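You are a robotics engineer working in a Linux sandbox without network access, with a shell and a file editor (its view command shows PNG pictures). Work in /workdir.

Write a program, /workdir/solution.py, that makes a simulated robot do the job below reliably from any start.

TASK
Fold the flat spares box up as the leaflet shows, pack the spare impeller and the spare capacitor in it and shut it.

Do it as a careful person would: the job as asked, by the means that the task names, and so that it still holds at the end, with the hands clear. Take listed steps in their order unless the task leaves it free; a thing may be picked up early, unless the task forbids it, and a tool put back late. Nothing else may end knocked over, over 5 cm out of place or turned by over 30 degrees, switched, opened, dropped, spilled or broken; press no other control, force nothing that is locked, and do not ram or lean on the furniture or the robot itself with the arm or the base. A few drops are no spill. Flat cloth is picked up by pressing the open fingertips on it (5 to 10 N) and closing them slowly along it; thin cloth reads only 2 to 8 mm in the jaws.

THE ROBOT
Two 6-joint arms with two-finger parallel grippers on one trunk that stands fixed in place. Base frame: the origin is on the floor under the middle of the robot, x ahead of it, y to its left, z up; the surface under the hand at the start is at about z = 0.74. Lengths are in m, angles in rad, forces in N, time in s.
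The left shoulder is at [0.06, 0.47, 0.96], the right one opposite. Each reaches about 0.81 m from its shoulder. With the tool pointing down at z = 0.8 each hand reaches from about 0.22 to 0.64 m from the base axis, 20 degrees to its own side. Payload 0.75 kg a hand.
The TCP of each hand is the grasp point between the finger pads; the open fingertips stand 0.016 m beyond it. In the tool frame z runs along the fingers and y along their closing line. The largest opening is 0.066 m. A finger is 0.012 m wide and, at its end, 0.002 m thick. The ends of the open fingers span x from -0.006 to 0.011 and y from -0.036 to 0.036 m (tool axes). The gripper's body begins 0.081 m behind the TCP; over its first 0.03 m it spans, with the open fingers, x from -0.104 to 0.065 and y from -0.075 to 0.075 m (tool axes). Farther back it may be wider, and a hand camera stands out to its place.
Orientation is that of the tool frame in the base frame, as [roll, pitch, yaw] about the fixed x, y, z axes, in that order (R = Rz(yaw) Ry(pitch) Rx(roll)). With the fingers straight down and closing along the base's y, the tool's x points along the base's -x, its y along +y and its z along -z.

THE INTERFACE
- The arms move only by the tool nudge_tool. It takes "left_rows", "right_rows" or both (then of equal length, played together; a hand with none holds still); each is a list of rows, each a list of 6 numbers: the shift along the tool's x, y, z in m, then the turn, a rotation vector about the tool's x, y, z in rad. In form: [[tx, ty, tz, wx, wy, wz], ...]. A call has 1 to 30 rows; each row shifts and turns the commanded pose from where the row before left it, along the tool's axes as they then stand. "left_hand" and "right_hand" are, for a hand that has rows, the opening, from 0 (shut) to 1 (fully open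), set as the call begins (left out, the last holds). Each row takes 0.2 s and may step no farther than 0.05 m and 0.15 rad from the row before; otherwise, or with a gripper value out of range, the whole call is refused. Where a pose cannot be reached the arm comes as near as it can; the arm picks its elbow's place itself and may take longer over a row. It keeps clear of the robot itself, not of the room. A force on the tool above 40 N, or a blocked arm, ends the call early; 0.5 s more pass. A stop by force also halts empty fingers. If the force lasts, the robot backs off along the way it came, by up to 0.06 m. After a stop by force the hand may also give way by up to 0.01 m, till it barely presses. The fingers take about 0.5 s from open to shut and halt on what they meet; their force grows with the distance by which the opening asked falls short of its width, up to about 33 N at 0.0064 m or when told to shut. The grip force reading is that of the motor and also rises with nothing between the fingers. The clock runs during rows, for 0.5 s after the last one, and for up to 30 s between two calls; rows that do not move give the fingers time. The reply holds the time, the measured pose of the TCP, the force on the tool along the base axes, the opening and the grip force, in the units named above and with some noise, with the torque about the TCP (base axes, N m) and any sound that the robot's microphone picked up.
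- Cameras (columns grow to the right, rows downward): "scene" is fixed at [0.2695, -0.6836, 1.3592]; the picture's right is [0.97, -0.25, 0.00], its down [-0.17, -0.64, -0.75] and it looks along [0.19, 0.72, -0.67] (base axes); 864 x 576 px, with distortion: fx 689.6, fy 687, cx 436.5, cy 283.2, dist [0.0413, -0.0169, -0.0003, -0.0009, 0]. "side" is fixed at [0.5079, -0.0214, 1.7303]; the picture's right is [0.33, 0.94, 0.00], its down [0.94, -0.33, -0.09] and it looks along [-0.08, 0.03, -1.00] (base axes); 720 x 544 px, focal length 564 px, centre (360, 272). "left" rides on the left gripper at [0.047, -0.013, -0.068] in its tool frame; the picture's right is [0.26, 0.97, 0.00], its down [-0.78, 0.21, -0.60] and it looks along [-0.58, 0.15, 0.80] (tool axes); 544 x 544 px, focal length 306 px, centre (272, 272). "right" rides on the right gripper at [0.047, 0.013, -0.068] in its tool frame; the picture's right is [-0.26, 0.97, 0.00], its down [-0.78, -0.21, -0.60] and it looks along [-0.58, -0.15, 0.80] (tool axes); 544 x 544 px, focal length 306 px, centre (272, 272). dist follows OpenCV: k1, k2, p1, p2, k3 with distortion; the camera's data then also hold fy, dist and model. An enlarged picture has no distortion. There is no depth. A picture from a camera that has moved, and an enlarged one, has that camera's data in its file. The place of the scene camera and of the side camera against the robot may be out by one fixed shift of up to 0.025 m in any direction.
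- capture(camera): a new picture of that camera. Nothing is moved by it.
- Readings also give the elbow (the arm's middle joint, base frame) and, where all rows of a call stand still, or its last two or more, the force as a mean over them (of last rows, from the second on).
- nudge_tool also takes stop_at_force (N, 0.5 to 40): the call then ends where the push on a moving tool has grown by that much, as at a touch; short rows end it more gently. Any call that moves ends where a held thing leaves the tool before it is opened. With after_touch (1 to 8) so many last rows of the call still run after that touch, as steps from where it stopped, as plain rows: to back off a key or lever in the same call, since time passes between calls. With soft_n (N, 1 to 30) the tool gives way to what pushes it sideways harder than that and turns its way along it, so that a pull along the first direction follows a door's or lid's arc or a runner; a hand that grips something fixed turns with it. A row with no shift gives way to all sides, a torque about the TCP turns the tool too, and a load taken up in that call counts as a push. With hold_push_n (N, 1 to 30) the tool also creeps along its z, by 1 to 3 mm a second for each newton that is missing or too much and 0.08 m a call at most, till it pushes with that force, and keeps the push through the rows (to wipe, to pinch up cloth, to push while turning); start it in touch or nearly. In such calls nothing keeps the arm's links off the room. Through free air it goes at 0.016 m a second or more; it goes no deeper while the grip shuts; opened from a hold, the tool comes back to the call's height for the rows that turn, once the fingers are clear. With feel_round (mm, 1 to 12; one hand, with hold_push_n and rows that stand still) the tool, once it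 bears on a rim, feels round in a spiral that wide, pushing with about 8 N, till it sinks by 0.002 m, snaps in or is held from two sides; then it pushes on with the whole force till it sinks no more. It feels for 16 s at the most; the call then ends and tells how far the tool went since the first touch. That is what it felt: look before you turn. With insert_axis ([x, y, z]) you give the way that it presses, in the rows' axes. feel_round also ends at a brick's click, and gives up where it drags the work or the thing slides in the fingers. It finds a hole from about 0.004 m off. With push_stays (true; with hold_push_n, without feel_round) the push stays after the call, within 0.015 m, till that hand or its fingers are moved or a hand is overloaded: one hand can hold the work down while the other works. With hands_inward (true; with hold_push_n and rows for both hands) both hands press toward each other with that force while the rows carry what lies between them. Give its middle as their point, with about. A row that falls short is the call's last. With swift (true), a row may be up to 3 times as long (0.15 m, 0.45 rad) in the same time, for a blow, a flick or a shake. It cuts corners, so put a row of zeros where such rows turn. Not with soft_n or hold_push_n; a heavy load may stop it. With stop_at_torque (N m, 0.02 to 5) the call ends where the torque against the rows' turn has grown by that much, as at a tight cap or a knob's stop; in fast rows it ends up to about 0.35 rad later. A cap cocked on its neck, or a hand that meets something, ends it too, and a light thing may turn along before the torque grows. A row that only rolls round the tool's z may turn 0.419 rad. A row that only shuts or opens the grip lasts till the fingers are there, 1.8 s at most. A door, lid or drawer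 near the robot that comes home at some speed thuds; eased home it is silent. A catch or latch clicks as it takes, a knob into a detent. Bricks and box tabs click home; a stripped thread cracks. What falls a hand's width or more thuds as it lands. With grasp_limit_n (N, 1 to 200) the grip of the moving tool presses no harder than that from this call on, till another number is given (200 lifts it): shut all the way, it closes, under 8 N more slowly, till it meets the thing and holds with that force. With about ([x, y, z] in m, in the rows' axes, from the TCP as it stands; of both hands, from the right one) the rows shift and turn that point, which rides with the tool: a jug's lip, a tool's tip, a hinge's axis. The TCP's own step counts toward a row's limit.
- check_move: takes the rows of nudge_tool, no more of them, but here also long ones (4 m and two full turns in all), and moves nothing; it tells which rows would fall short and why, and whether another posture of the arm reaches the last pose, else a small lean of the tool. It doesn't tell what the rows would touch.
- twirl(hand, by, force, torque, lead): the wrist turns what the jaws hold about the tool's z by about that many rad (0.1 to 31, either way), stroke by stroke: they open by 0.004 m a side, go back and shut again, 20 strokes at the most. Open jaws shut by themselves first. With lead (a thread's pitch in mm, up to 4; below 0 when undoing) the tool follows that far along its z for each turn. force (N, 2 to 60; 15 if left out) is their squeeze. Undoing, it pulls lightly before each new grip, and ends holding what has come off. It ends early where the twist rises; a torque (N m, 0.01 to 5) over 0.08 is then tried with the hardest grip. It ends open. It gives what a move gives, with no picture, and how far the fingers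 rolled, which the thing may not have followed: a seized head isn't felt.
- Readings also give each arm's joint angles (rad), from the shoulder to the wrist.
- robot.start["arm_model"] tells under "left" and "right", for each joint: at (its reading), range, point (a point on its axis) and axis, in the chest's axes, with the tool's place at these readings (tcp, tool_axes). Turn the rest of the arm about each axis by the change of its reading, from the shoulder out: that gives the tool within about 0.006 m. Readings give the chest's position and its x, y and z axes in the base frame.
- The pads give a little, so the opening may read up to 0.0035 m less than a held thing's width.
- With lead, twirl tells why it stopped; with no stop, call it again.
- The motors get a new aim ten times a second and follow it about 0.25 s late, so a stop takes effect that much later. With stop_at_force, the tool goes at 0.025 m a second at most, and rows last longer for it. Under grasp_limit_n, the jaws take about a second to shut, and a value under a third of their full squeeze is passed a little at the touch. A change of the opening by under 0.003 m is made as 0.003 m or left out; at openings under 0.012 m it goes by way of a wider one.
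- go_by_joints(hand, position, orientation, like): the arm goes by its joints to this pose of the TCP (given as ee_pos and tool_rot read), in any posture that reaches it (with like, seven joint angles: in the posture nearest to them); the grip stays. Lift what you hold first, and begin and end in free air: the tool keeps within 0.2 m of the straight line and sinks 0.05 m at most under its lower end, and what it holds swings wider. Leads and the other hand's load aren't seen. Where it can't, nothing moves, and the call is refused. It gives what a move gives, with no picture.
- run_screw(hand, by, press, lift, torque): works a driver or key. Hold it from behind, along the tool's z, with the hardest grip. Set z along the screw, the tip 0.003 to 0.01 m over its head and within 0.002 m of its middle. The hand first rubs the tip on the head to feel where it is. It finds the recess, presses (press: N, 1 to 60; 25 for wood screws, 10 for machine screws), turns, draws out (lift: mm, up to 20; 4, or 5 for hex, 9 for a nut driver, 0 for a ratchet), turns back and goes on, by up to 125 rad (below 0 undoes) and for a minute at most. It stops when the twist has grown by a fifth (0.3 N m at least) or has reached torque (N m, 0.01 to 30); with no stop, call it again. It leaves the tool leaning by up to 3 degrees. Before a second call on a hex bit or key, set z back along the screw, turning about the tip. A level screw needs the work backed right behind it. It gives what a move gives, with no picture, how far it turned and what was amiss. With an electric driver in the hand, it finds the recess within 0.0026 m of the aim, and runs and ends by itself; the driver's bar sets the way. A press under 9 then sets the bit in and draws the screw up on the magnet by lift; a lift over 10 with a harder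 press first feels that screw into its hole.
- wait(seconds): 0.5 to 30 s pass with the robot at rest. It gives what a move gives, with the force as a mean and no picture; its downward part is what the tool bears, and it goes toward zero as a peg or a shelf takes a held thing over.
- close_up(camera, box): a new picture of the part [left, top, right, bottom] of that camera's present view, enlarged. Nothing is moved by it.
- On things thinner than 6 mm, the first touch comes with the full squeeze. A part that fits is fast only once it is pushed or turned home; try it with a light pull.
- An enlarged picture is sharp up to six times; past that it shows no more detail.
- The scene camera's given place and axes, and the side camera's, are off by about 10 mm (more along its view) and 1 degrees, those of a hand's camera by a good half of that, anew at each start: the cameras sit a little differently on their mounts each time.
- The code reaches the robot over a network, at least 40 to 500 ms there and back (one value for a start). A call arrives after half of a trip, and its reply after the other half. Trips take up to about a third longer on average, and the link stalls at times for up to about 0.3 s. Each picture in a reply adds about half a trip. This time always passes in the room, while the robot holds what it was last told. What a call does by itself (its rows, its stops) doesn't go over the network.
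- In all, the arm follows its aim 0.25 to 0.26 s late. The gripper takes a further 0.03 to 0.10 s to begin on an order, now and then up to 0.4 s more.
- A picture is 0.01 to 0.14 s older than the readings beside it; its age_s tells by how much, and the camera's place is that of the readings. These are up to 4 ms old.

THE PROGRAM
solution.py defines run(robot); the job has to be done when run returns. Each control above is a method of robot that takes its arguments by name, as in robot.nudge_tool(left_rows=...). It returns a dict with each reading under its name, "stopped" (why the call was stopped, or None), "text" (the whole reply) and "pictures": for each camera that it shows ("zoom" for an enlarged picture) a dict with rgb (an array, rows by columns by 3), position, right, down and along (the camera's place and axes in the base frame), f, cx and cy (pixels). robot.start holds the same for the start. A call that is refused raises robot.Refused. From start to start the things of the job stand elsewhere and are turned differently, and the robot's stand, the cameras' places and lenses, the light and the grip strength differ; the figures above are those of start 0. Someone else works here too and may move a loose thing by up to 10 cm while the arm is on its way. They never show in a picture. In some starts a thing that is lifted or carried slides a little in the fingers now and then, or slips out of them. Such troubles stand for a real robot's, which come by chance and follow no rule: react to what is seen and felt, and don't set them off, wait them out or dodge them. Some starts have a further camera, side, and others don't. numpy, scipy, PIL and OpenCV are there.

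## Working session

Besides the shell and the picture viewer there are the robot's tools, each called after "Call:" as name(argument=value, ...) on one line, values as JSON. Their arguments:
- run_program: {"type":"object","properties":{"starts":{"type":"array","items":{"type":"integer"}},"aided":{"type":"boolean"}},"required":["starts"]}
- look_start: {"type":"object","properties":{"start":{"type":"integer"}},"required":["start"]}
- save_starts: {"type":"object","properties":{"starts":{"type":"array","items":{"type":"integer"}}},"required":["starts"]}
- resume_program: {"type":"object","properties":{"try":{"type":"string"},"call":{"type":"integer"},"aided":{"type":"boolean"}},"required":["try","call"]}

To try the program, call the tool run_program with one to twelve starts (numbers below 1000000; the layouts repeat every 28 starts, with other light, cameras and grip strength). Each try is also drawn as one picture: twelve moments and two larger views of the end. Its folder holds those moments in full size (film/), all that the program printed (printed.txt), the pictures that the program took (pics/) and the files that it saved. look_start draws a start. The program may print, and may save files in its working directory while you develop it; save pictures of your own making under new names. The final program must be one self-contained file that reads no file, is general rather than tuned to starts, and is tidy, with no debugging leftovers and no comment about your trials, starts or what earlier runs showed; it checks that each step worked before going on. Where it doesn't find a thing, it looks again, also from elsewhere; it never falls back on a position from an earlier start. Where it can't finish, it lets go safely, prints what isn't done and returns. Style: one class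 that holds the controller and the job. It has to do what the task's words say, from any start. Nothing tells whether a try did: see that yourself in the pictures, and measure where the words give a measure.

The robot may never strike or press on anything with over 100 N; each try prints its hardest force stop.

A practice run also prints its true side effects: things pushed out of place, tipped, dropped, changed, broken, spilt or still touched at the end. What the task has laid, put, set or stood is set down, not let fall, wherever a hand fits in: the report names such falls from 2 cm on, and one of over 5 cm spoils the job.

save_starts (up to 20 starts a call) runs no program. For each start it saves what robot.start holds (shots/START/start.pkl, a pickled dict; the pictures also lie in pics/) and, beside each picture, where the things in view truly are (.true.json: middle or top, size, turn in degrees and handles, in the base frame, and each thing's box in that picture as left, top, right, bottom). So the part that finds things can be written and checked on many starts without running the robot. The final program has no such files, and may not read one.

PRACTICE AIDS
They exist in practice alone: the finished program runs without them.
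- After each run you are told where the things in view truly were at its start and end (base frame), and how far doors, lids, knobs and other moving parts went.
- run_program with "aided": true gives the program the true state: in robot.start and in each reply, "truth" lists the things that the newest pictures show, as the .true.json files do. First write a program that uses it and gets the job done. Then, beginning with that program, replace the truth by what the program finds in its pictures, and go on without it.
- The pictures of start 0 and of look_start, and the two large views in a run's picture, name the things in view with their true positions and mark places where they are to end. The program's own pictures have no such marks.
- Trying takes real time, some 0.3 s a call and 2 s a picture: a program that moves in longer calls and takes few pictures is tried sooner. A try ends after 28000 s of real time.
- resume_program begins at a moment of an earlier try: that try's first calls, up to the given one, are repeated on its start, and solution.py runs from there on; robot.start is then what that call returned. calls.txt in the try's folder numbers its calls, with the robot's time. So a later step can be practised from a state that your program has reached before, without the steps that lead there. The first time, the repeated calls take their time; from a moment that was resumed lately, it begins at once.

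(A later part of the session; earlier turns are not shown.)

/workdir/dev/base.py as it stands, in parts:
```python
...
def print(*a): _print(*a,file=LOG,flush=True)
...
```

```bash
cd /workdir && cmp solution.py dev/clean_094.py && echo same && for s in 1014 1016 1018 1025; do echo == $s; ls runs/094_start$s; ls runs/094_start$s/pics | grep png | tail -70 | tr '\n' ' '; echo; cat runs/094_start$s/printed.txt | tail -20; done
```

```text
same
== 1014
calls.txt
film
film.png
pics
printed.txt
solution.py
486_zoom.png 487_zoom.png 500_left.png 501_right.png 502_zoom.png 503_zoom.png 506_left.png 507_right.png 508_zoom.png 509_zoom.png 520_left.png 521_right.png 522_zoom.png 523_zoom.png 525_left.png 526_right.png 527_zoom.png 528_zoom.png 533_left.png 534_right.png 535_zoom.png 536_zoom.png 540_right.png 549_left.png 550_right.png 551_zoom.png 552_zoom.png 562_left.png 563_right.png 564_zoom.png 565_zoom.png 569_right.png 574_left.png 581_left.png 582_right.png 583_zoom.png 584_zoom.png 592_left.png 593_right.png 594_zoom.png 595_zoom.png 599_left.png 603_left.png 604_right.png 605_zoom.png 606_zoom.png 611_left.png 612_right.png 613_zoom.png 614_zoom.png 617_left.png 618_right.png 619_zoom.png 620_zoom.png 641_left.png 642_right.png 643_zoom.png 644_zoom.png 646_left.png 647_right.png 648_zoom.png 649_zoom.png 658_left.png 659_right.png 660_zoom.png 661_zoom.png 662_left.png 663_right.png 664_scene.png 665_side.png 
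The box is folded, packed and shut.
== 1016
calls.txt
film
film.png
pics
printed.txt
solution.py
492_zoom.png 493_zoom.png 497_right.png 506_left.png 507_right.png 508_zoom.png 509_zoom.png 517_left.png 518_right.png 519_zoom.png 520_zoom.png 526_right.png 530_left.png 537_left.png 538_right.png 539_zoom.png 540_zoom.png 549_left.png 550_right.png 551_zoom.png 552_zoom.png 555_left.png 559_left.png 560_right.png 561_zoom.png 562_zoom.png 567_left.png 568_right.png 569_zoom.png 570_zoom.png 571_left.png 572_right.png 573_scene.png 574_side.png 577_left.png 578_right.png 579_scene.png 580_side.png 585_left.png 586_right.png 587_zoom.png 588_zoom.png 609_left.png 610_right.png 611_zoom.png 612_zoom.png 613_left.png 614_right.png 615_scene.png 616_side.png 619_left.png 620_right.png 621_scene.png 622_side.png 626_left.png 627_right.png 628_zoom.png 629_zoom.png 630_left.png 631_right.png 632_scene.png 633_side.png 636_left.png 637_right.png 638_scene.png 639_side.png 650_left.png 651_right.png 652_zoom.png 653_zoom.png 
The box is folded, packed and shut.
== 1018
calls.txt
film
film.png
pics
printed.txt
solution.py
478_zoom.png 479_zoom.png 481_left.png 482_right.png 483_zoom.png 484_zoom.png 497_left.png 498_right.png 499_zoom.png 500_zoom.png 503_left.png 504_right.png 505_zoom.png 506_zoom.png 518_left.png 519_right.png 520_zoom.png 521_zoom.png 523_left.png 524_right.png 525_zoom.png 526_zoom.png 531_left.png 532_right.png 533_zoom.png 534_zoom.png 538_right.png 547_left.png 548_right.png 549_zoom.png 550_zoom.png 558_left.png 559_right.png 560_zoom.png 561_zoom.png 567_right.png 571_left.png 578_left.png 579_right.png 580_zoom.png 581_zoom.png 590_left.png 591_right.png 592_zoom.png 593_zoom.png 596_left.png 600_left.png 601_right.png 602_zoom.png 603_zoom.png 608_left.png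 609_right.png 610_zoom.png 611_zoom.png 614_left.png 615_right.png 616_zoom.png 617_zoom.png 639_left.png 640_right.png 641_zoom.png 642_zoom.png 644_left.png 645_right.png 646_zoom.png 647_zoom.png 655_left.png 656_right.png 657_zoom.png 658_zoom.png 
The box is folded, packed and shut.
== 1025
calls.txt
film
film.png
pics
printed.txt
solution.py
454_zoom.png 455_zoom.png 457_left.png 458_right.png 459_zoom.png 460_zoom.png 473_left.png 474_right.png 475_zoom.png 476_zoom.png 479_left.png 480_right.png 481_zoom.png 482_zoom.png 494_left.png 495_right.png 496_zoom.png 497_zoom.png 499_left.png 500_right.png 501_zoom.png 502_zoom.png 507_left.png 508_right.png 509_zoom.png 510_zoom.png 515_right.png 523_left.png 524_right.png 525_zoom.png 526_zoom.png 535_left.png 536_right.png 537_zoom.png 538_zoom.png 541_right.png 545_left.png 554_left.png 555_right.png 556_zoom.png 557_zoom.png 565_left.png 566_right.png 567_zoom.png 568_zoom.png 572_left.png 577_left.png 578_right.png 579_zoom.png 580_zoom.png 585_left.png 586_right.png 587_zoom.png 588_zoom.png 591_left.png 592_right.png 593_zoom.png 594_zoom.png 615_left.png 616_right.png 617_zoom.png 618_zoom.png 620_left.png 621_right.png 622_zoom.png 623_zoom.png 633_left.png 634_right.png 635_zoom.png 636_zoom.png 
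The box is folded, packed and shut.
```

```bash
cd /workdir && cat dev/mont.py; ls runs | tail -30
```

```text
import sys
from PIL import Image
# usage: mont.py cols width files...
cols=int(sys.argv[1]); W=int(sys.argv[2]); ims=[Image.open(f).convert('RGB') for f in sys.argv[3:]]
ims=[i.resize((W,int(i.height*W/i.width)),Image.LANCZOS) for i in ims]
rows=[ims[i:i+cols] for i in range(0,len(ims),cols)]
o=Image.new('RGB',(W*cols,sum(max(i.height for i in r) for r in rows)));y=0
for r in rows:
    for k,i in enumerate(r): o.paste(i,(k*W,y))
    y+=max(i.height for i in r)
o.save('/workdir/tmp/m.png')
091_start26
091_start27
092_start100
092_start102
092_start103
092_start84
092_start87
092_start88
092_start93
092_start95
092_start96
092_start97
092_start98
092_start99
093_start100
093_start116
093_start124
093_start49
094_start1009
094_start1010
094_start1013
094_start1014
094_start1015
094_start1016
094_start1017
094_start1018
094_start1024
094_start1025
094_start1029
094_start1034
```

```bash
cd /workdir && R=runs/094_start && python dev/mont.py 4 450 ${R}1014/pics/{605,606,613,614}_zoom.png ${R}1016/pics/{561,562,569,570}_zoom.png ${R}1018/pics/{602,603,610,611}_zoom.png ${R}1025/pics/{579,580,587,588}_zoom.png
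```

```text
(no output)
```

View /workdir/tmp/m.png

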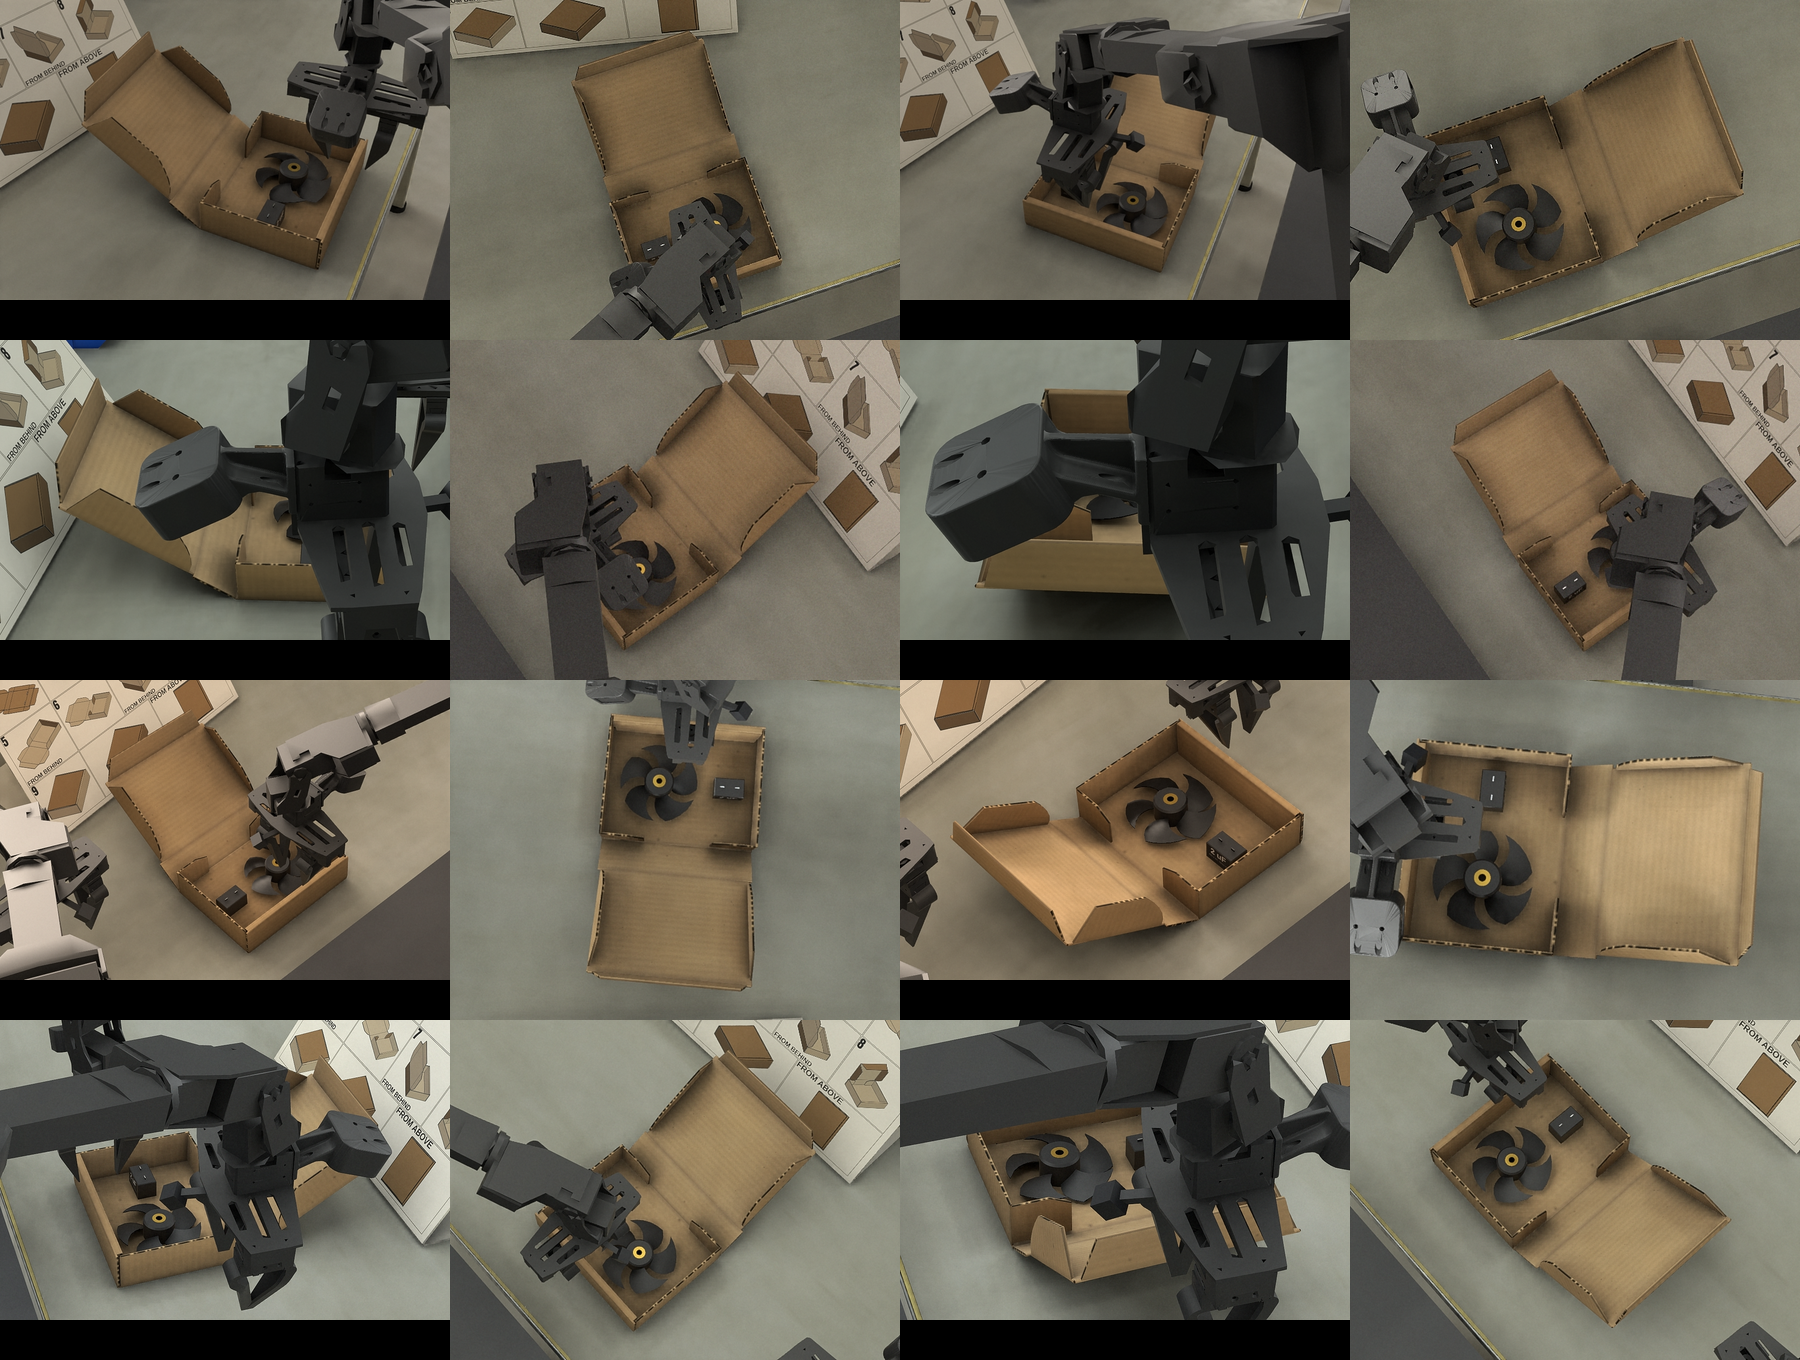

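```bash
cd /workdir && head -30 runs/094_start1014/calls.txt | cut -c1-220; for d in runs/094_start*; do echo $d $(wc -l < $d/calls.txt) "$(tail -1 $d/calls.txt | cut -c1-60)" $(grep -ciE 'slip|left the|thud|stopped|leaves' $d/calls.txt) "| $(cat $d/printed.txt | tr '\n' ' ')"; done; ls runs/094_start1014/film
```

```text
1 0.8 s go_by_joints
2 1.6 s go_by_joints
3 3.2 s nudge_tool
4 3.3 s capture
5 3.5 s capture
6 3.6 s capture
7 3.8 s capture
8 7.9 s nudge_tool
9 13.3 s nudge_tool
10 13.4 s capture
11 18.4 s nudge_tool
12 18.5 s capture
13 21.8 s nudge_tool
14 21.9 s capture
15 26.1 s nudge_tool
16 26.2 s capture
17 29.8 s nudge_tool
18 29.9 s capture
19 33.2 s nudge_tool
20 33.3 s capture
21 36.9 s nudge_tool
22 37.0 s capture
23 39.7 s nudge_tool
24 39.8 s capture
25 47.0 s nudge_tool
26 50.0 s nudge_tool
27 52.2 s nudge_tool
28 57.7 s nudge_tool
29 57.8 s capture
30 62.9 s nudge_tool
runs/094_start1009 641 641 1329.9 s nudge_tool 0 | The box is folded, packed and shut. 
runs/094_start1010 602 602 1025.5 s nudge_tool 0 | The box is folded, packed and shut. 
runs/094_start1013 597 597 944.9 s nudge_tool 0 | The box is folded, packed and shut. 
runs/094_start1014 617 617 974.5 s nudge_tool 0 | The box is folded, packed and shut. 
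runs/094_start1015 581 581 1005.9 s nudge_tool 0 | The box is folded, packed and shut. 
runs/094_start1016 603 603 1102.4 s nudge_tool 0 | The box is folded, packed and shut. 
runs/094_start1017 592 592 1027.4 s nudge_tool 0 | The box is folded, packed and shut. 
runs/094_start1018 607 607 976.8 s nudge_tool 0 | The box is folded, packed and shut. 
runs/094_start1024 582 582 1016.6 s nudge_tool 0 | The box is folded, packed and shut. 
runs/094_start1025 586 586 927.5 s nudge_tool 0 | The box is folded, packed and shut. 
runs/094_start1029 607 607 954.2 s nudge_tool 0 | The box is folded, packed and shut. 
runs/094_start1034 602 602 1155.3 s nudge_tool 0 | The box is folded, packed and shut. 
00_0s.png
01_40s.png
02_78s.png
03_128s.png
04_190s.png
05_268s.png
06_333s.png
07_448s.png
08_614s.png
09_761s.png
10_894s.png
11_975s.png
```

```bash
cd /workdir && grep -n "def \|print(" solution.py | cut -c1-150
```

```text
95:def unit(vector):
99:def spin(vector):
104:def unspin(rotation):
108:def turn(axis, degrees):
112:def about_y(angle):
116:def about_z(angle):
120:def down(heading, lean=0.):
126:def forward(hand, q):
135:def farthest_wrist(height):
143:def inverse(hand, place, rotation, near=None):
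166:def list_panels():
181:def fold(angles):
193:def sample_edges():
208:def edges(angles):
214:def slabs(angles):
220:def finger_edges(gap):
235:def project(picture, points):
247:def across(picture, points, directions):
253:def sample(image, pixels):
260:def falling_edges(image, pixels, normals, width):
271:def silhouette(picture, bodies):
287:    def __init__(self, robot):
300:    def call(self, control, **arguments):
307:    def gap(self, hand):
310:    def push(self, hand):
314:    def reading(self, hand):
319:    def read_joints(self, hand):
323:    def fingertip(y=0., x=sum(TIP_X) / 2):
327:    def pose(self, hand, q):
333:    def aim(self, hand):
336:    def place(self, hand):
340:    def solve(self, hand, place, rotation, near=None):
346:    def reaches(self, hand, place, rotation):
354:    def from_bench(self, place, rotation):
358:    def restart(self, hand):
374:    def lead(self, hand, q, force):
387:    def rows_along(self, paths):
402:    def follow(self, paths, gaps, **options):
423:    def move(self, goals, gaps=None, step=25., stay=0, **options):
446:    def go(self, hand, *goals, gap=None, **options):
450:    def swing(self, goals, gaps=None):
455:    def swing_joints(self, ends, gaps=None):
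463:    def posture(x, y, z, heading, about_x, about_y):
469:    def camera(self, view):
478:    def to_camera(self, view):
483:    def as_view(self, camera, picture):
492:    def capture(self, camera):
495:    def view(self, camera, whole=False):
507:    def with_maps(self, view):
520:    def box_mask(self, view):
524:    def outline(self, view):
545:    def contrast(view, inner, outer):
550:    def search(self, views, reach, sweep, pitch):
571:    def search_angle(self, views, name, spread):
583:    def match(self, view, width):
593:    def camera_motions(self, view):
603:    def fit(self, views, spread, creases=None, slack=(.003, .7), widths=(10, 6, 4, 2.5), learn=False):
654:    def fit_mount(self, view):
663:        def shown(at, margin):
666:        def pixels(error):
685:    def calibrate(self, views, reach):
702:    def fits(views):
705:    def survey(self):
710:    def tour(self):
723:    def calibrate_either_way(self, views):
736:    def find_blank(self):
753:    def track(self, views, creases, reach):
770:    def track_either(self, views, creases, otherwise, reach):
782:    def is_busy(self, hand):
786:    def step_back_and_look(self):
795:    def locate(self, creases=None, otherwise=None):
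815:    def approach(self, goals, gaps=None, creases=None):
824:    def park(self, hand):
827:    def rise(self, hand, height=80., gap=None):
835:    def press(self, hand, force):
843:    def hold_down(self, hand, spot, rotation, force, gap=OPEN, height=CARD, look=True):
851:    def way_to(self, x, y, yaw=0.):
857:    def expect(self, shift, angle):
861:    def carry(self, hand, *goal):
868:    def tries(self, name, angle, count):
876:    def holds_card(self, hand):
881:    def place_blank(self, x, y, tolerance):
903:    def grip_ear_edges(self, side, lean, gap):
907:        def at(outside, z, roll=8., force=None):
928:    def start_side(self, side, lean, gap, place, next_place):
947:    def overfold(self, hand, hinge, out, upright, width, angle, rolling=0.):
952:        def at(outside, z, roll=0.):
955:        def missing():
971:    def fold_side(self, side):
980:    def fold_sides(self):
994:    def fold_ear(self, hand, name, side, end):
999:        def at(angle, upright, above=0.):
1003:        def roll_needed(upright):
1025:    def fold_ears(self, hand, end):
1031:    def fold_front_ears(self):
1037:    def raise_front(self):
1057:        def at(angle, radius=76.):
1068:    def roll_inner_wall(self):
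1073:        def at(front, top, inner, radius, tilt, force=None):
1086:    def gather_walls(self):
1094:    def squeeze_walls(self):
1105:    def seat_tabs(self):
1125:    def press_tabs_home(self):
1136:    def fold_front_wall(self):
1154:    def grip_front_wall(self):
1166:    def shift_tray(self, *goal, tolerance=12):
1178:    def fold_back_ears(self):
1185:    def crease_back_wall(self):
1193:        def at(angle):
1205:    def hold_lid(self, x, y, force):
1216:    def release_lid(self):
1221:    def start_lid_flap(self, name):
1242:    def overfold_wing(self, side, angle):
1251:    def fold_wings_and_flap(self):
1265:    def behind_lid(back, lid, along, force=2.):
1273:    def on_flap(lid, flap, along, force=0.):
1281:    def push_back_wall_up(self, along, lids):
1295:    def raise_back_wall(self):
1308:    def straddle_flap(self):
1331:    def steer_flap_in(self):
1340:    def tuck_lid_in(self):
1354:    def press_lid_flush(self):
1370:    def measure_lid(self):
1375:    def is_shut(self, within):
1378:    def shut_lid(self):
1391:    def bench_map(self, view, height):
1398:    def dark_things(self, view, heights):
1421:    def brass_bush(self, view, near):
1430:    def spot(self, view, name):
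1443:    def hand_for(place):
1446:    def stand_aside(self, *hands):
1452:    def look_down(self, place, height, attempt):
1470:    def bench_views(self, name):
1481:    def guesses(self, name):
1490:    def find(self, name):
1501:    def in_tray(self, place):
1504:    def choose_grip(self, name, hand, place, heading):
1521:    def holds(self, hand, name):
1526:    def let_go(self, hand):
1531:    def pick(self, name, place, heading):
1546:    def convey(self, hand, goal, turns):
1556:    def set_down(self, hand, name, floor):
1565:    def clear_of_box(self, place, margin):
1569:    def put_aside(self, hand, name):
1576:    def make_room(self):
1591:    def lies_at(self, slot):
1599:    def carry_in(self, hand, name, slot):
1603:        def square_turns():
1615:    def deliver(self, hand, name, slot):
1627:    def pack(self, name, end):
1643:    def pack_spares(self):
1653:    def withdraw(self):
1662:    def persist(self, step):
1671:    def run(self):
1682:            print('The box is folded, packed and shut.')
1684:            print(f'Stopped: {trouble}. Not done: {", ".join(name for name, _ in steps)}.')
1689:def run(robot):
```

```bash
cd /workdir && python dev/mont.py 4 450 $(for d in runs/094_start*; do ls $d/film/11_*; done) && python - <<'E'
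import glob,os,re
for d in sorted(glob.glob('runs/094_start*')):
    L=[l.split() for l in open(d+'/calls.txt')]
    s=''.join({'nudge_tool':'n','capture':'c','close_up':'z','go_by_joints':'J','wait':'w','check_move':'k'}.get(l[3],'?') for l in L)
    s=s.replace('cczz','L').replace('cccc','S')
    print(d[-4:],len(L),s[-170:])
E
sed -n 1521,1690p solution.py
```

```text
1009 641 LnLnnnnnnnnnLnLnnnnnnnnLnLnnnnnnnwnnnLnLnnnnnnnwnnnLnnLnnnnnwnnnLnLnnnnLnnncnnnnnnnLnnnnnnnLnnncnnncnnnnnnnLnnnnnnnLnnncnnnLnnnnLSnnSnnnnLnnnnnnnnnnnnnnnwnnnLnLnnnwnnwLnn
1010 602 nLnnnnnnnnnLnLnnnnnnnnnLnLnnnnnnwnnnLnLnnnnnnnwnnnLnnLnnnnnnwnnnLnLnnnnLnnncnnnnnnLnnnnnnnLnncnnncnnnnnnnLnnnnnnnLnnncnnnLnnnnLSnnSnnnnLnnnnnnnnnnnnnnnnwnnnLnLnnnnwnnwLnn
1013 597 LnnnnnnnnLnLnnnnnnnnnLnLnnnnnnnwnnnLnLnnnnnnnwnnnLnnLnnnnnwnnnnLnLnnnnLnnncnnnnnnnLnnnnnJJnnLnnncnnncnnnnnnLnnnnnnnLnncnnnLSnnSnnnnnnLnnLnnnnnnnnnnnnnnnwnnnLnLnnnnwnnwLnn
1014 617 nnnnnLnLnnnnnnnnnLnLnnnnnnnnLnLnnnnnnnwnnnLnLnnnnnnnwnnnLnnLnnnnnwnnnLnLnnnnLnnncnnnnnnnLnnnnnJJnnLnnncnnncnnnnnnLnnnnnnnLnncnnnLnnnnLnnLnnnnnnnnnnnnnnnwnnnLnLnnnwnnwLSnn
1015 581 nnnnnLnLnnnnnnnnnLnLnnnnnnnnLnLnnnnnnnwnnnLnLnnnnnnnnwnnnLnnLnnnnnwnnnnLnLnnnnLnnncnnnnnnnLnnnnnnnLnncnnncnnnnnnnLnnnnnnnLnnncnnnLnnnnLnnLnnnnnnnnnnnnnnnwnnnLnLnnnwnnwLnn
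1016 603 nLnnnnnnnnnLnLnnnnnnwnnnLnLnnnnnnnwnnnLnnLnnnnnwnnnnLnLnnnnLnnncnnnnnnnLnnnnnnnLnnnncnnncnnnnnnLnnnnnnnLnncnnnLnnnnLSnnSnnnnLnnnnnnnnnnnnnnnwnnnLSnnSnnnLSnnSnnnnnnwnnwLnn
1017 592 nnLnLnnnnnnnnLnLnnnnnnnnnnLnLnnnnnnnnwnnnLnLnnnnnnnnwnnnLnnLnnnnnwnnnnLnLnnnnLnnncnnnnnnnLnnnnnJJnnLnncnnncnnnnnnnLnnnnnnnLnnncnnnLnnnnLnnLnnnnnnnnnnnnnnnwnnnLnLnnwnnwLnn
1018 607 nnnnnnnLnLnnnnnnnnnLnLnnnnnnnnLnLnnnnnnwnnnLnLnnnnnnnwnnnLnnLnnnnnwnnnnLnLnnnnLnnncnnnnnnnLnnnnnnnLnnnncnnncnnnnnnLnnnnnnnLnncnnnLnnnnLnnLnnnnnnnnnnnnnnnwnnnLnLnnnwnnwLnn
1024 582 nnnnnnLnLnnnnnnnnnLnLnnnnnnnnnLnLnnnnnnwnnnLnLnnnnnnnwnnnLnnLnnnnnwnnnnLnLnnnnLnnncnnnnnnnLnnnnnnnLnnncnnncnnnnnnnLnnnnnnnLnnncnnnLnnnnLnnLnnnnnnnnnnnnnnnwnnnLnLnnwnnwLnn
1025 586 nnnnnLnLnnnnnnnnnLnLnnnnnnnnnLnLnnnnnnwnnnLnLnnnnnnnwnnnLnnLnnnnnwnnnnLnLnnnnLnnncnnnnnnnLnnnnnnnLnncnnncnnnnnnnLnnnnnnnLnnncnnnLnnnnLnnLnnnnnnnnnnnnnnnwnnnLnLnnnnwnnwLnn
1029 607 LnLnnnnnnnnLnLnnnnnnnnLnLnnnnnnnnLnLnnnnnnwnnnLnLnnnnnnnwnnnLnnLnnnnnwnnnnLnLnnnnLnnncnnnnnnnLnnnnnnnLnncnnncnnnnnnLnnnnnnnLnncnnnLnnnnLnnLnnnnnnnnnnnnnnnwnnnLnLnnwnnwLnn
1034 602 nnLnLnnnnnnnnnLnLnnnnnnnnnLnLnnnnnnnwnnnLnLnnnnnnnwnnnLnnLnnnnnnwnnnnLnLnnnnLnnncnnnnnnnLnnnnnnnLnnnncnnncnnnnnnLnnnnnnnLnncnnnLnnnnLnnLnnnnnnnnnnnnnnnnwnnnLnLnnnnwnnwLnn
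    def holds(self, hand, name):
        """Whether the jaws are on the spare; it is noted as being where the hand is."""
        self.last_seen[name] = (self.origin + self.axes @ self.place(hand)) * (X + Y) + self.table * Z
        return SPARES[name].widths[0] < self.gap(hand) < SPARES[name].widths[1]

    def let_go(self, hand):
        place = self.aim(hand)[0]
        self.go(hand, (place, None, (0, 0, 0)), gap=min(max(self.gap(hand) + 14, 40), OPEN), stay=2)
        self.go(hand, (place + 20 * Z,), (place * (X + Y) + Z * max(place[2] + 25, 90),))

    def pick(self, name, place, heading):
        """Grip a spare and lift it just off the bench. Returns the hand that has it, or None."""
        hand, depth = self.hand_for(place), SPARES[name].depth
        rotation, gap = self.choose_grip(name, hand, place, heading)
        spot = self.from_bench(place, rotation)[0]
        self.swing({hand: (spot + 75 * Z, rotation)}, {hand: gap})
        self.go(hand, (spot + 36 * Z,))
        self.go(hand, (spot + depth * Z,), step=3, stop_at_force=14)
        if self.place(hand)[2] < depth + 5:
            self.go(hand, gap=0, stay=3)
            if self.holds(hand, name) and self.go(hand, (spot + (depth + 14) * Z,), step=5) and self.holds(hand, name):
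                return hand
        self.let_go(hand)
        return None

    def convey(self, hand, goal, turns):
        """Carry what the hand holds level to a place, with the least of these turns that the arm can make."""
        place, rotation = self.aim(hand)
        for angle in sorted(turns, key=abs):
            parts = np.linspace(0, 1, 3 + int(max(abs(angle) / 20, np.linalg.norm(goal - place) / 40)))[1:]
            way = [(place + (goal - place) * (k, k, 0), turn(Z, angle * k) @ rotation) for k in parts]
            if all(self.reaches(hand, *pose) for pose in way):
                return self.go(hand, *way)
        return False

    def set_down(self, hand, name, floor):
        """Lower a spare onto a floor at this height and let go. Returns whether it was held to the last."""
        place = self.aim(hand)[0] * (X + Y) + (floor + SPARES[name].depth) * Z
        self.go(hand, (place + 10 * Z,), step=10)
        self.go(hand, (place, None, -2 * Z), step=2, stop_at_force=14)
        held = self.holds(hand, name)
        self.let_go(hand)
        return held

    def clear_of_box(self, place, margin):
        offsets = edges(self.angles)[0] - self.from_bench(place, np.eye(3))[0]
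        return np.hypot(offsets[:, 0], offsets[:, 1]).min() > margin

    def put_aside(self, hand, name):
        """Set the spare in the hand down at that hand's end of the bench."""
        places = [np.array([510., y if hand == 'left' else -y, self.table]) for y in (430, 460, 490, 520, 550)]
        place = next((place for place in places if self.clear_of_box(place, SPARES[name].radius + 50)), places[-1])
        arrived = self.convey(hand, self.from_bench(place, np.eye(3))[0], range(-150, 151, 30))
        return self.set_down(hand, name, 0.) and arrived

    def make_room(self):
        """Move the spares that lie where the blank will be worked on or where its open lid will stand."""
        for name, spare in SPARES.items():
            for _ in range(6):
                place, heading = self.find(name)
                in_the_way = -300 - spare.radius < (self.handed @ place)[1] < 350 + spare.radius
                if not in_the_way and self.clear_of_box(place, spare.radius + 25):
                    break
                hand = self.pick(name, place, heading)
                if hand and self.put_aside(hand, name):
                    break
            else:
                raise RuntimeError(f'the {name} could not be moved out of the way')
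        self.stand_aside()

    def lies_at(self, slot):
        """Whether something other than card shows at this place in the tray."""
        place = self.origin + self.axes @ slot
        colours = self.bench_map(self.look_down(place, 150, 0), 18.) + 8
        warmth, (x, y) = np.log(colours[..., 0] / colours[..., 2]), (place[:2] - BENCH[0]).astype(int)
        card = np.percentile(warmth[x - 60:x + 60, y - 60:y + 60], 80)
        return np.percentile(warmth[x - 15:x + 16, y - 15:y + 16], 30) < card - CARD_STEP / 2

    def carry_in(self, hand, name, slot):
        """Bring the spare in the hand over the side wall to its slot, low as long as can be. Returns whether it got there."""
        spare, tip = SPARES[name], self.aim(hand)[0]

        def square_turns():
            closing = self.aim(hand)[1][:, 1]
            return 90 - np.degrees(np.arctan2(closing[1], closing[0])) + 180 * np.arange(-2, 2)

        if not self.in_tray(self.last_seen[name]):
            other, side = HANDS[hand == 'left'], 1 if hand == self.front else -1
            self.swing({other: ((-270 * side, -30, 170), down(90 * side, -10))})
            tip = side * (SIDE_X + spare.radius + 18) * X
            if not (self.locate(LID_DOUBT) and self.convey(hand, tip, square_turns())):
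                return False
        return self.go(hand, (tip * (X + Y) + (WALL_TOP + 11 + spare.depth) * Z,)) and self.convey(hand, slot, square_turns())

    def deliver(self, hand, name, slot):
        """Set the spare in the hand down in its slot; one that is gripped aslant first goes to where an upright hand reaches it."""
        if abs(self.aim(hand)[1][2, 0]) > .1:
            self.put_aside(hand, name)
        elif self.carry_in(hand, name, slot):
            if self.set_down(hand, name, CARD):
                self.laid.add(name)
        elif self.holds(hand, name):
            self.set_down(hand, name, 0.)
        else:
            self.let_go(hand)

    def pack(self, name, end):
        """Bring a spare into the open tray, toward this end of it, and see that it lies there."""
        slot = end * SPARES[name].slot * X
        for _ in range(8):
            place, heading = self.find(name)
            if name in self.laid and np.linalg.norm(self.from_bench(place, np.eye(3))[0] - slot) < 12:
                return
            self.laid.discard(name)
            hand = self.pick(name, place, heading)
            if hand:
                self.deliver(hand, name, slot)
            self.locate(LID_DOUBT)
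            if name in self.laid and self.lies_at(slot):
                return
        raise RuntimeError(f'the {name} could not be packed')

    def pack_spares(self):
        """With the lid turned away from the robot, each hand reaches the tray from its own side."""
        self.shift_tray(370, 0, -90)
        end = 1 if self.hand_for(self.last_seen['impeller']) == self.front else -1
        self.pack('impeller', end)
        self.pack('capacitor', -end)
        self.stand_aside()

    # ------------------------------------------------------------------ the job

    def withdraw(self):
        """Set down what a hand still holds, open both hands and take them up and away."""
        for hand in HANDS:
            self.restart(hand)
            if self.reply[hand + '_finger_force'] > 15 and self.gap(hand) > 12:
                self.go(hand, (self.aim(hand)[0] * (X + Y) + 5 * Z,), step=4, stop_at_force=10)
            self.let_go(hand)
        self.stand_aside()

    def persist(self, step):
        """Do a step; after trouble let go, look at the box afresh and take the step up again from where it stands."""
        try:
            step()
        except (RuntimeError, self.robot.Refused):
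            self.withdraw()
            self.locate(dict.fromkeys(self.angles, 10.))
            step()

    def run(self):
        steps = [('finding the blank', self.find_blank), ('making room for it', self.make_room),
                 ('folding the sides', self.fold_sides), ('folding the front ears', self.fold_front_ears),
                 ('folding the front wall', self.fold_front_wall), ('folding the back ears', self.fold_back_ears),
                 ('folding the wings and the flap', self.fold_wings_and_flap), ('raising the back wall', self.raise_back_wall),
                 ('packing the spares', self.pack_spares), ('shutting the lid', self.shut_lid)]
        try:
            while steps:
                self.persist(steps[0][1])
                steps.pop(0)
            self.stand_aside()
            print('The box is folded, packed and shut.')
        except (RuntimeError, self.robot.Refused) as trouble:
            print(f'Stopped: {trouble}. Not done: {", ".join(name for name, _ in steps)}.')
            with suppress(RuntimeError, self.robot.Refused):
                self.withdraw()


def run(robot):
    BoxPacker(robot).run()
```

View /workdir/tmp/m.png

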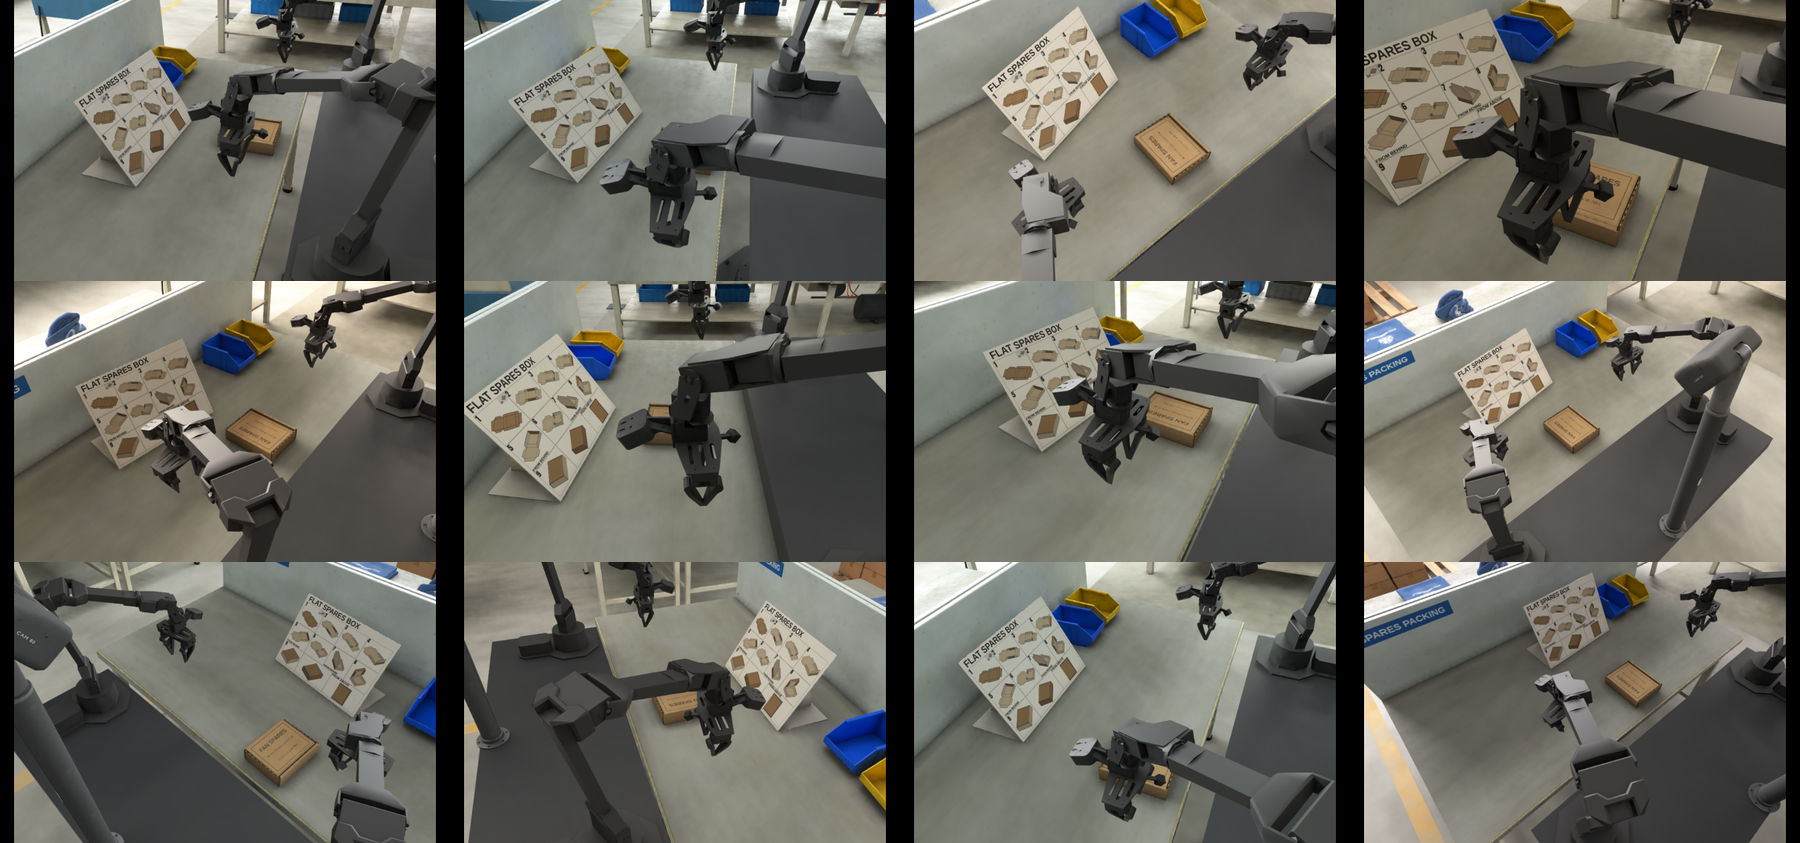

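```bash
cd /workdir && python - <<'E'
import glob,os,re
for d in sorted(glob.glob('runs/094_start*')):
    L=[l.split() for l in open(d+'/calls.txt')]
    s=''.join({'nudge_tool':'n','capture':'c','close_up':'z','go_by_joints':'J','wait':'w','check_move':'k'}.get(l[3],'?') for l in L)
    s=s.replace('cczz','L').replace('cccc','S')
    s=re.sub(r'n{2,}',lambda m:str(len(m.group())),s)
    print(d[-4:],s[:-95]); print()
E
sed -n 861,1035p solution.py
```

```text
1009 JJnS2cncncncncncncnc4cncncncncncncnc3zz2cnc6JJ6c2c13cnc12L4LnL4LnL4LnL8LnL8L3L4L9wnL6wnLnLnL6w2L4w2LnLnL12wnL23

1010 JJnS2cncncncncncncnc4cncncncncncncnc3zznc2cncnc3cnc13L4LnL4LnL8LnL8L2L4L10wnL7wnLnLnL7w2L4w2LnLnL12wnL15L

1013 JJnS2cncncncncncncnc4cncncncncncncnc3zzncnc12c2c2L4LnL4LnL8LnL8L2L4L8wnL6wnLnLnL6w2L4w2LnLnL12wnL21LnL

1014 JJnS2cncncncncncncnc4cncncncncncncnc3zz2c3cnccncnc2cnc12L4LnL4LnL8LnL8L2L4L6wnL7wnLnLnL6w2L4w2LnLnLS2S14wnL29Ln

1015 JJnS2cncncncncncncnc4cncncncncncncnc3zzncnc3cnc13L4LnL4LnL8LnL8L2L4L10wnL6wnLnLnL7w2L4w2LnLnL11wn

1016 JJnS2cncncncncncncnc4cncncncncncncnc3zzncnc2cnc12L4LnL8LnL8L3L4L6wnL7wnLnLnL7w2L4w2LnLnL12wnL17LnL6L4L

1017 JJnS2cncncncncncncnc4cncncncncncncnc3zzncnc12c2cncnc12L4LnL8LnL8L3L4L10wnL7wnLnLnL6w2L4w2LnLnL12wnL21L

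1018 JJnS2cncncncncncncnc4cncncncncncncnc3zzncnc3cnc12L4LnL4LnL6JJnLnL8LnL8L2L4L6wnL6wnLnLnL7w2L4w2LnLnL12wn

1024 JJnS2cncncncncncncnc4cncncncncncncnc3zzncnc12c2c12L4LnL8LnL8L2L4L10wnL6wnLnLnL7w2L4w2LnLnL13wn

1025 JJnS2cncncncncncncnc4cncncncncncncnc3zzncnc12cnc12L4LnL4LnL8LnL8L3L4L6wnL6wnLnLnL6w2L4w2LnLnL12wn

1029 JJnS2cncncncncncncnc4cncncncncncncnc3zzncnc13c4c12L4LnL4LnL4LnL8LnL8L2L3L7wnL8wnLnLnL6w2L4w2LnLnL12wn

1034 JJnS2cncncncncncncnc4cncncncncncncnc3zz2c3cncnc12c2cncnc14L4LnL8LnL8L3L4L10wnL6wnLnLnL7w2L4w2LnLnL12wnL

    def carry(self, hand, *goal):
        """Slide the box that the hand holds to a place on the bench."""
        (shift, angle), (place, rotation) = self.way_to(*goal), self.aim(hand)
        if self.go(hand, *[(shift * k + turn(Z, angle * k) @ place, turn(Z, angle * k) @ rotation)
                           for k in np.linspace(0, 1, 5 + int(abs(angle) / 8))[1:]], step=12):
            self.expect(shift, angle)

    def tries(self, name, angle, count):
        """Count the tries at a crease until it is seen to stand beyond this angle."""
        for attempt in range(count):
            if self.angles.get(name, 0.) <= angle:
                yield attempt
        if self.angles.get(name, 0.) <= angle:
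            raise RuntimeError(f'the {name if isinstance(name, str) else name[0]} panel would not stay folded')

    def holds_card(self, hand):
        return .8 < self.gap(hand) < 4.5

    # ------------------------------------------------------------------ folding the tray

    def place_blank(self, x, y, tolerance):
        """Drag the blank, with a fingertip of each hand on it, to where both hands reach all of it."""
        spots = {self.front: np.array([0., -100., CARD]), self.rear: np.array([0., 200., CARD])}
        tools = {self.front: down(180, -20), self.rear: down(0, -20)}
        for tries in range(9):
            shift, angle = self.way_to(x, y)
            if max(np.linalg.norm(shift), 3 * abs(angle)) < tolerance + tries:
                return
            self.tip = {hand: self.fingertip(x=TIP_X[1]) for hand in HANDS}
            self.approach({hand: (spots[hand] + 70 * Z, tools[hand]) for hand in HANDS}, {hand: OPEN for hand in HANDS})
            shift, angle = self.way_to(x, y)
            self.move({hand: [(spots[hand] + 11 * Z, tools[hand])] for hand in HANDS}, {hand: 0 for hand in HANDS})
            self.move({hand: [(spots[hand], None, -10 * Z)] for hand in HANDS}, step=4)
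            ways = {hand: [shift * k + turn(Z, angle * k) @ spots[hand] for k in (.25, .5, .75, 1)] for hand in HANDS}
            self.move({hand: [(place, None, 7 * unit(way[-1] - spots[hand]) - 14 * Z) for place in way]
                       for hand, way in ways.items()}, step=8)
            self.move({hand: [(way[-1] + 6 * Z, None, (0, 0, 0)), (way[-1] + 70 * Z,)] for hand, way in ways.items()},
                      {hand: 0 for hand in HANDS})
            self.expect(shift, angle)
            self.locate()
        raise RuntimeError('the blank could not be slid into reach')

    def grip_ear_edges(self, side, lean, gap):
        """Take a flat back ear by its long edges: one fingertip outside it, the other in the slit beside it."""
        hand, out, upright = self.rear, side * X, down(0, lean)

        def at(outside, z, roll=8., force=None):
            return out * (EAR_EDGE + outside) + (0, 100, z), turn(side * Y, roll) @ upright, force

        self.tip[hand] = self.fingertip(side * gap / 2, TIP_X[1])
        self.approach({hand: at(6, 70)[:2]}, {hand: gap})
        self.go(hand, at(6, 20))
        self.go(hand, at(6, 8), at(6, 0, force=-2 * Z), step=4)
        z = self.place(hand)[2]
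        self.go(hand, at(5, z + .4, force=(0, 0, 0)), at(-3, z + .4), at(-5, z - .5), step=2)
        outside = self.place(hand) @ out - EAR_EDGE
        self.go(hand, at(outside - 1, z, 8, -2 * out - 3 * Z),
                *[at(outside - 2, z, roll, -2 * out - 8.5 * Z) for roll in (6, 4, 2, 0, -1)], stay=2)
        if self.place(hand)[2] < z + 2.5:
            self.go(hand, at(outside - 1, z, 0, -8.5 * Z), gap=0, stay=3)
            if 37 < self.gap(hand) < 43:
                self.tip[hand] = self.fingertip(-side * 21., TIP_X[1])
                return True
        self.rise(hand, 70, gap=52)
        self.locate()
        return False

    def start_side(self, side, lean, gap, place, next_place):
        """Crease a side wall by its ear far enough to get a finger under it, and slide the blank on."""
        hand = self.rear
        for attempt in self.tries(('side', side), 15, 12):
            self.place_blank(*place, 14)
            foreshortening = .11 * self.angles.get(('side', side), 0.)
            if not self.grip_ear_edges(side, lean, gap - foreshortening + (0, -.4, .4, -.8)[attempt % 4]):
                continue
            tip, rotation = self.aim(hand)
            hinge = np.array([tip[0] - 3.9 * side, 0, CARD / 2])
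            if self.go(hand, *[(hinge + turn(-side * Y, a) @ (tip + 2 * Z - hinge) + Z * min(a, 10) / 5,
                                turn(-side * Y, a) @ (rotation if a < 3 else down(0, -10)), (0, 0, 0))
                               for a in np.linspace(0, 52, 11)], stay=1):
                self.carry(hand, *next_place)
            tip = self.aim(hand)[0]
            self.go(hand, (), (tip + 8 * Z,), (tip + (-5 * side, 0, 30),), (tip + (-5 * side, 0, 70),), gap=52)
            self.angles['side', side] = 22.
            self.locate({('side', side): 10.})

    def overfold(self, hand, hinge, out, upright, width, angle, rolling=0.):
        """Push a raised flap over to this angle and hold it there: it springs back by two fifths."""
        self.tip[hand] = self.fingertip(round(upright[:, 1] @ out) * OPEN / 2, TIP_X[int(upright[2, 0] > 0 or rolling > 0)])
        size = width / 47.5

        def at(outside, z, roll=0.):
            return hinge + out * outside * size + Z * z * size, turn(np.cross(out, Z), roll * rolling) @ upright

        def missing():
            offset = self.place(hand) - hinge
            return offset[2] - CARD + offset @ out * np.tan(np.radians(180 - angle))

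        outside = hinge + out * (width + 6)
        self.swing({hand: (outside + 85 * Z, upright)}, {hand: OPEN})
        self.go(hand, (outside + 30 * Z,), (outside + 6 * Z,))
        self.go(hand, at(44, 6), at(39, 14), at(32, 22, 2), at(23, 28, 4), at(12, 30, 6), at(0, 30, 8),
                at(-22, 31, 10), at(-31, 27, 10), at(-35, 21, 10), at(-38, 18, 10), step=6, stay=1)
        for _ in range(7):
            if missing() < .5:
                break
            self.go(hand, (None, None, self.force[hand] - Z * min(1 + 2 * missing(), 24 - self.push(hand)[2], 7)), stay=6)
        self.call('wait', seconds=4)
        self.go(hand, (*at(-30, 28, 8), (0, 0, 0)), at(-22, 36, 4), at(-5, 55), (hinge + 80 * Z,), step=12)

    def fold_side(self, side):
        """Fold a side wall, whose crease has been started, right over onto the bottom, so that it stays upright."""
        wall, ears = ('side', side), (('front ear', side), ('back ear', side))
        for more in self.tries(wall, 83, 4):
            self.overfold(self.rear, np.array([side * SIDE_X, 55, 0]), side * X, down(0, -20),
                          SIDE_EDGE - SIDE_X, 158 + 2 * more, rolling=1.)
            self.angles.update({wall: 91., **dict.fromkeys(ears, -28.)})
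            self.locate({wall: 6., **dict.fromkeys(ears, 10.)}, {wall: 20., **dict.fromkeys(ears, 0.)})

    def fold_sides(self):
        if not self.angles:
            self.place_blank(382, 0, 10)
        self.start_side(FAR, -22, 42., (380, 0), (430, 0))
        self.start_side(NEAR, -10, 42.5, (426, 0), (372, -20))
        self.place_blank(376, -18, 14)
        self.park(self.rear)
        self.hold_down(self.front, (0, -50), down(0, 30), 20)
        self.locate()
        for side in (NEAR, FAR):
            self.fold_side(side)
        self.rise(self.front)
        self.locate({name: 6. for name in self.angles})

    def fold_ear(self, hand, name, side, end):
        """Pinch an ear from above and twist it well past square. end is -1 at the front and 1 at the back."""
        hinge = np.array([side * SIDE_X, end * EAR_Y, 35.])
        self.tip[hand] = self.fingertip()

        def at(angle, upright, above=0.):
            twist = turn(Z, side * end * angle)
            return hinge + twist @ Y * end * 36 + above * Z, twist @ upright

        def roll_needed(upright):
            first = last = self.solve(hand, *at(start, upright))
            for angle in range(0, 161, 20):
                last = self.solve(hand, *at(angle, upright), last)
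            return max(abs(first[5]), abs(last[5]))

        start = max(self.angles.get(name, 0.), -21.)
        upright = min((down(0), down(180)), key=roll_needed)
        while start < -10 and abs(self.solve(hand, *at(start, upright))[5]) > 2.93:
            start += 2
        self.swing({hand: at(start, upright, 50)}, {hand: 48})
        self.go(hand, at(start, upright))
        self.go(hand, gap=0, stay=3)
        done = self.holds_card(hand) and self.go(hand, *[at(a, upright) for a in np.linspace(start, 160, 24)[1:]], stay=1)
        if done:
            self.call('wait', seconds=2.5)
            done = self.holds_card(hand) and self.go(hand, *[at(a, upright) for a in np.linspace(160, 92, 10)[1:]])
        place = self.aim(hand)[0]
        self.go(hand, (), (place + 3 * Z,), (place + 25 * Z,), (place + 55 * Z,), gap=26)
        self.angles[name] = 89. if done else start + 30
        self.locate({name: 6. if done else 30.})

    def fold_ears(self, hand, end):
        for side in (NEAR, FAR):
            name = ('front ear' if end < 0 else 'back ear', side)
            for _ in self.tries(name, 78, 4):
                self.fold_ear(hand, name, side, end)

    def fold_front_ears(self):
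        self.hold_down(self.rear, (0, 170), down(0, -15), 8)
        self.fold_ears(self.front, -1)
        self.rise(self.rear)
        self.locate()
```

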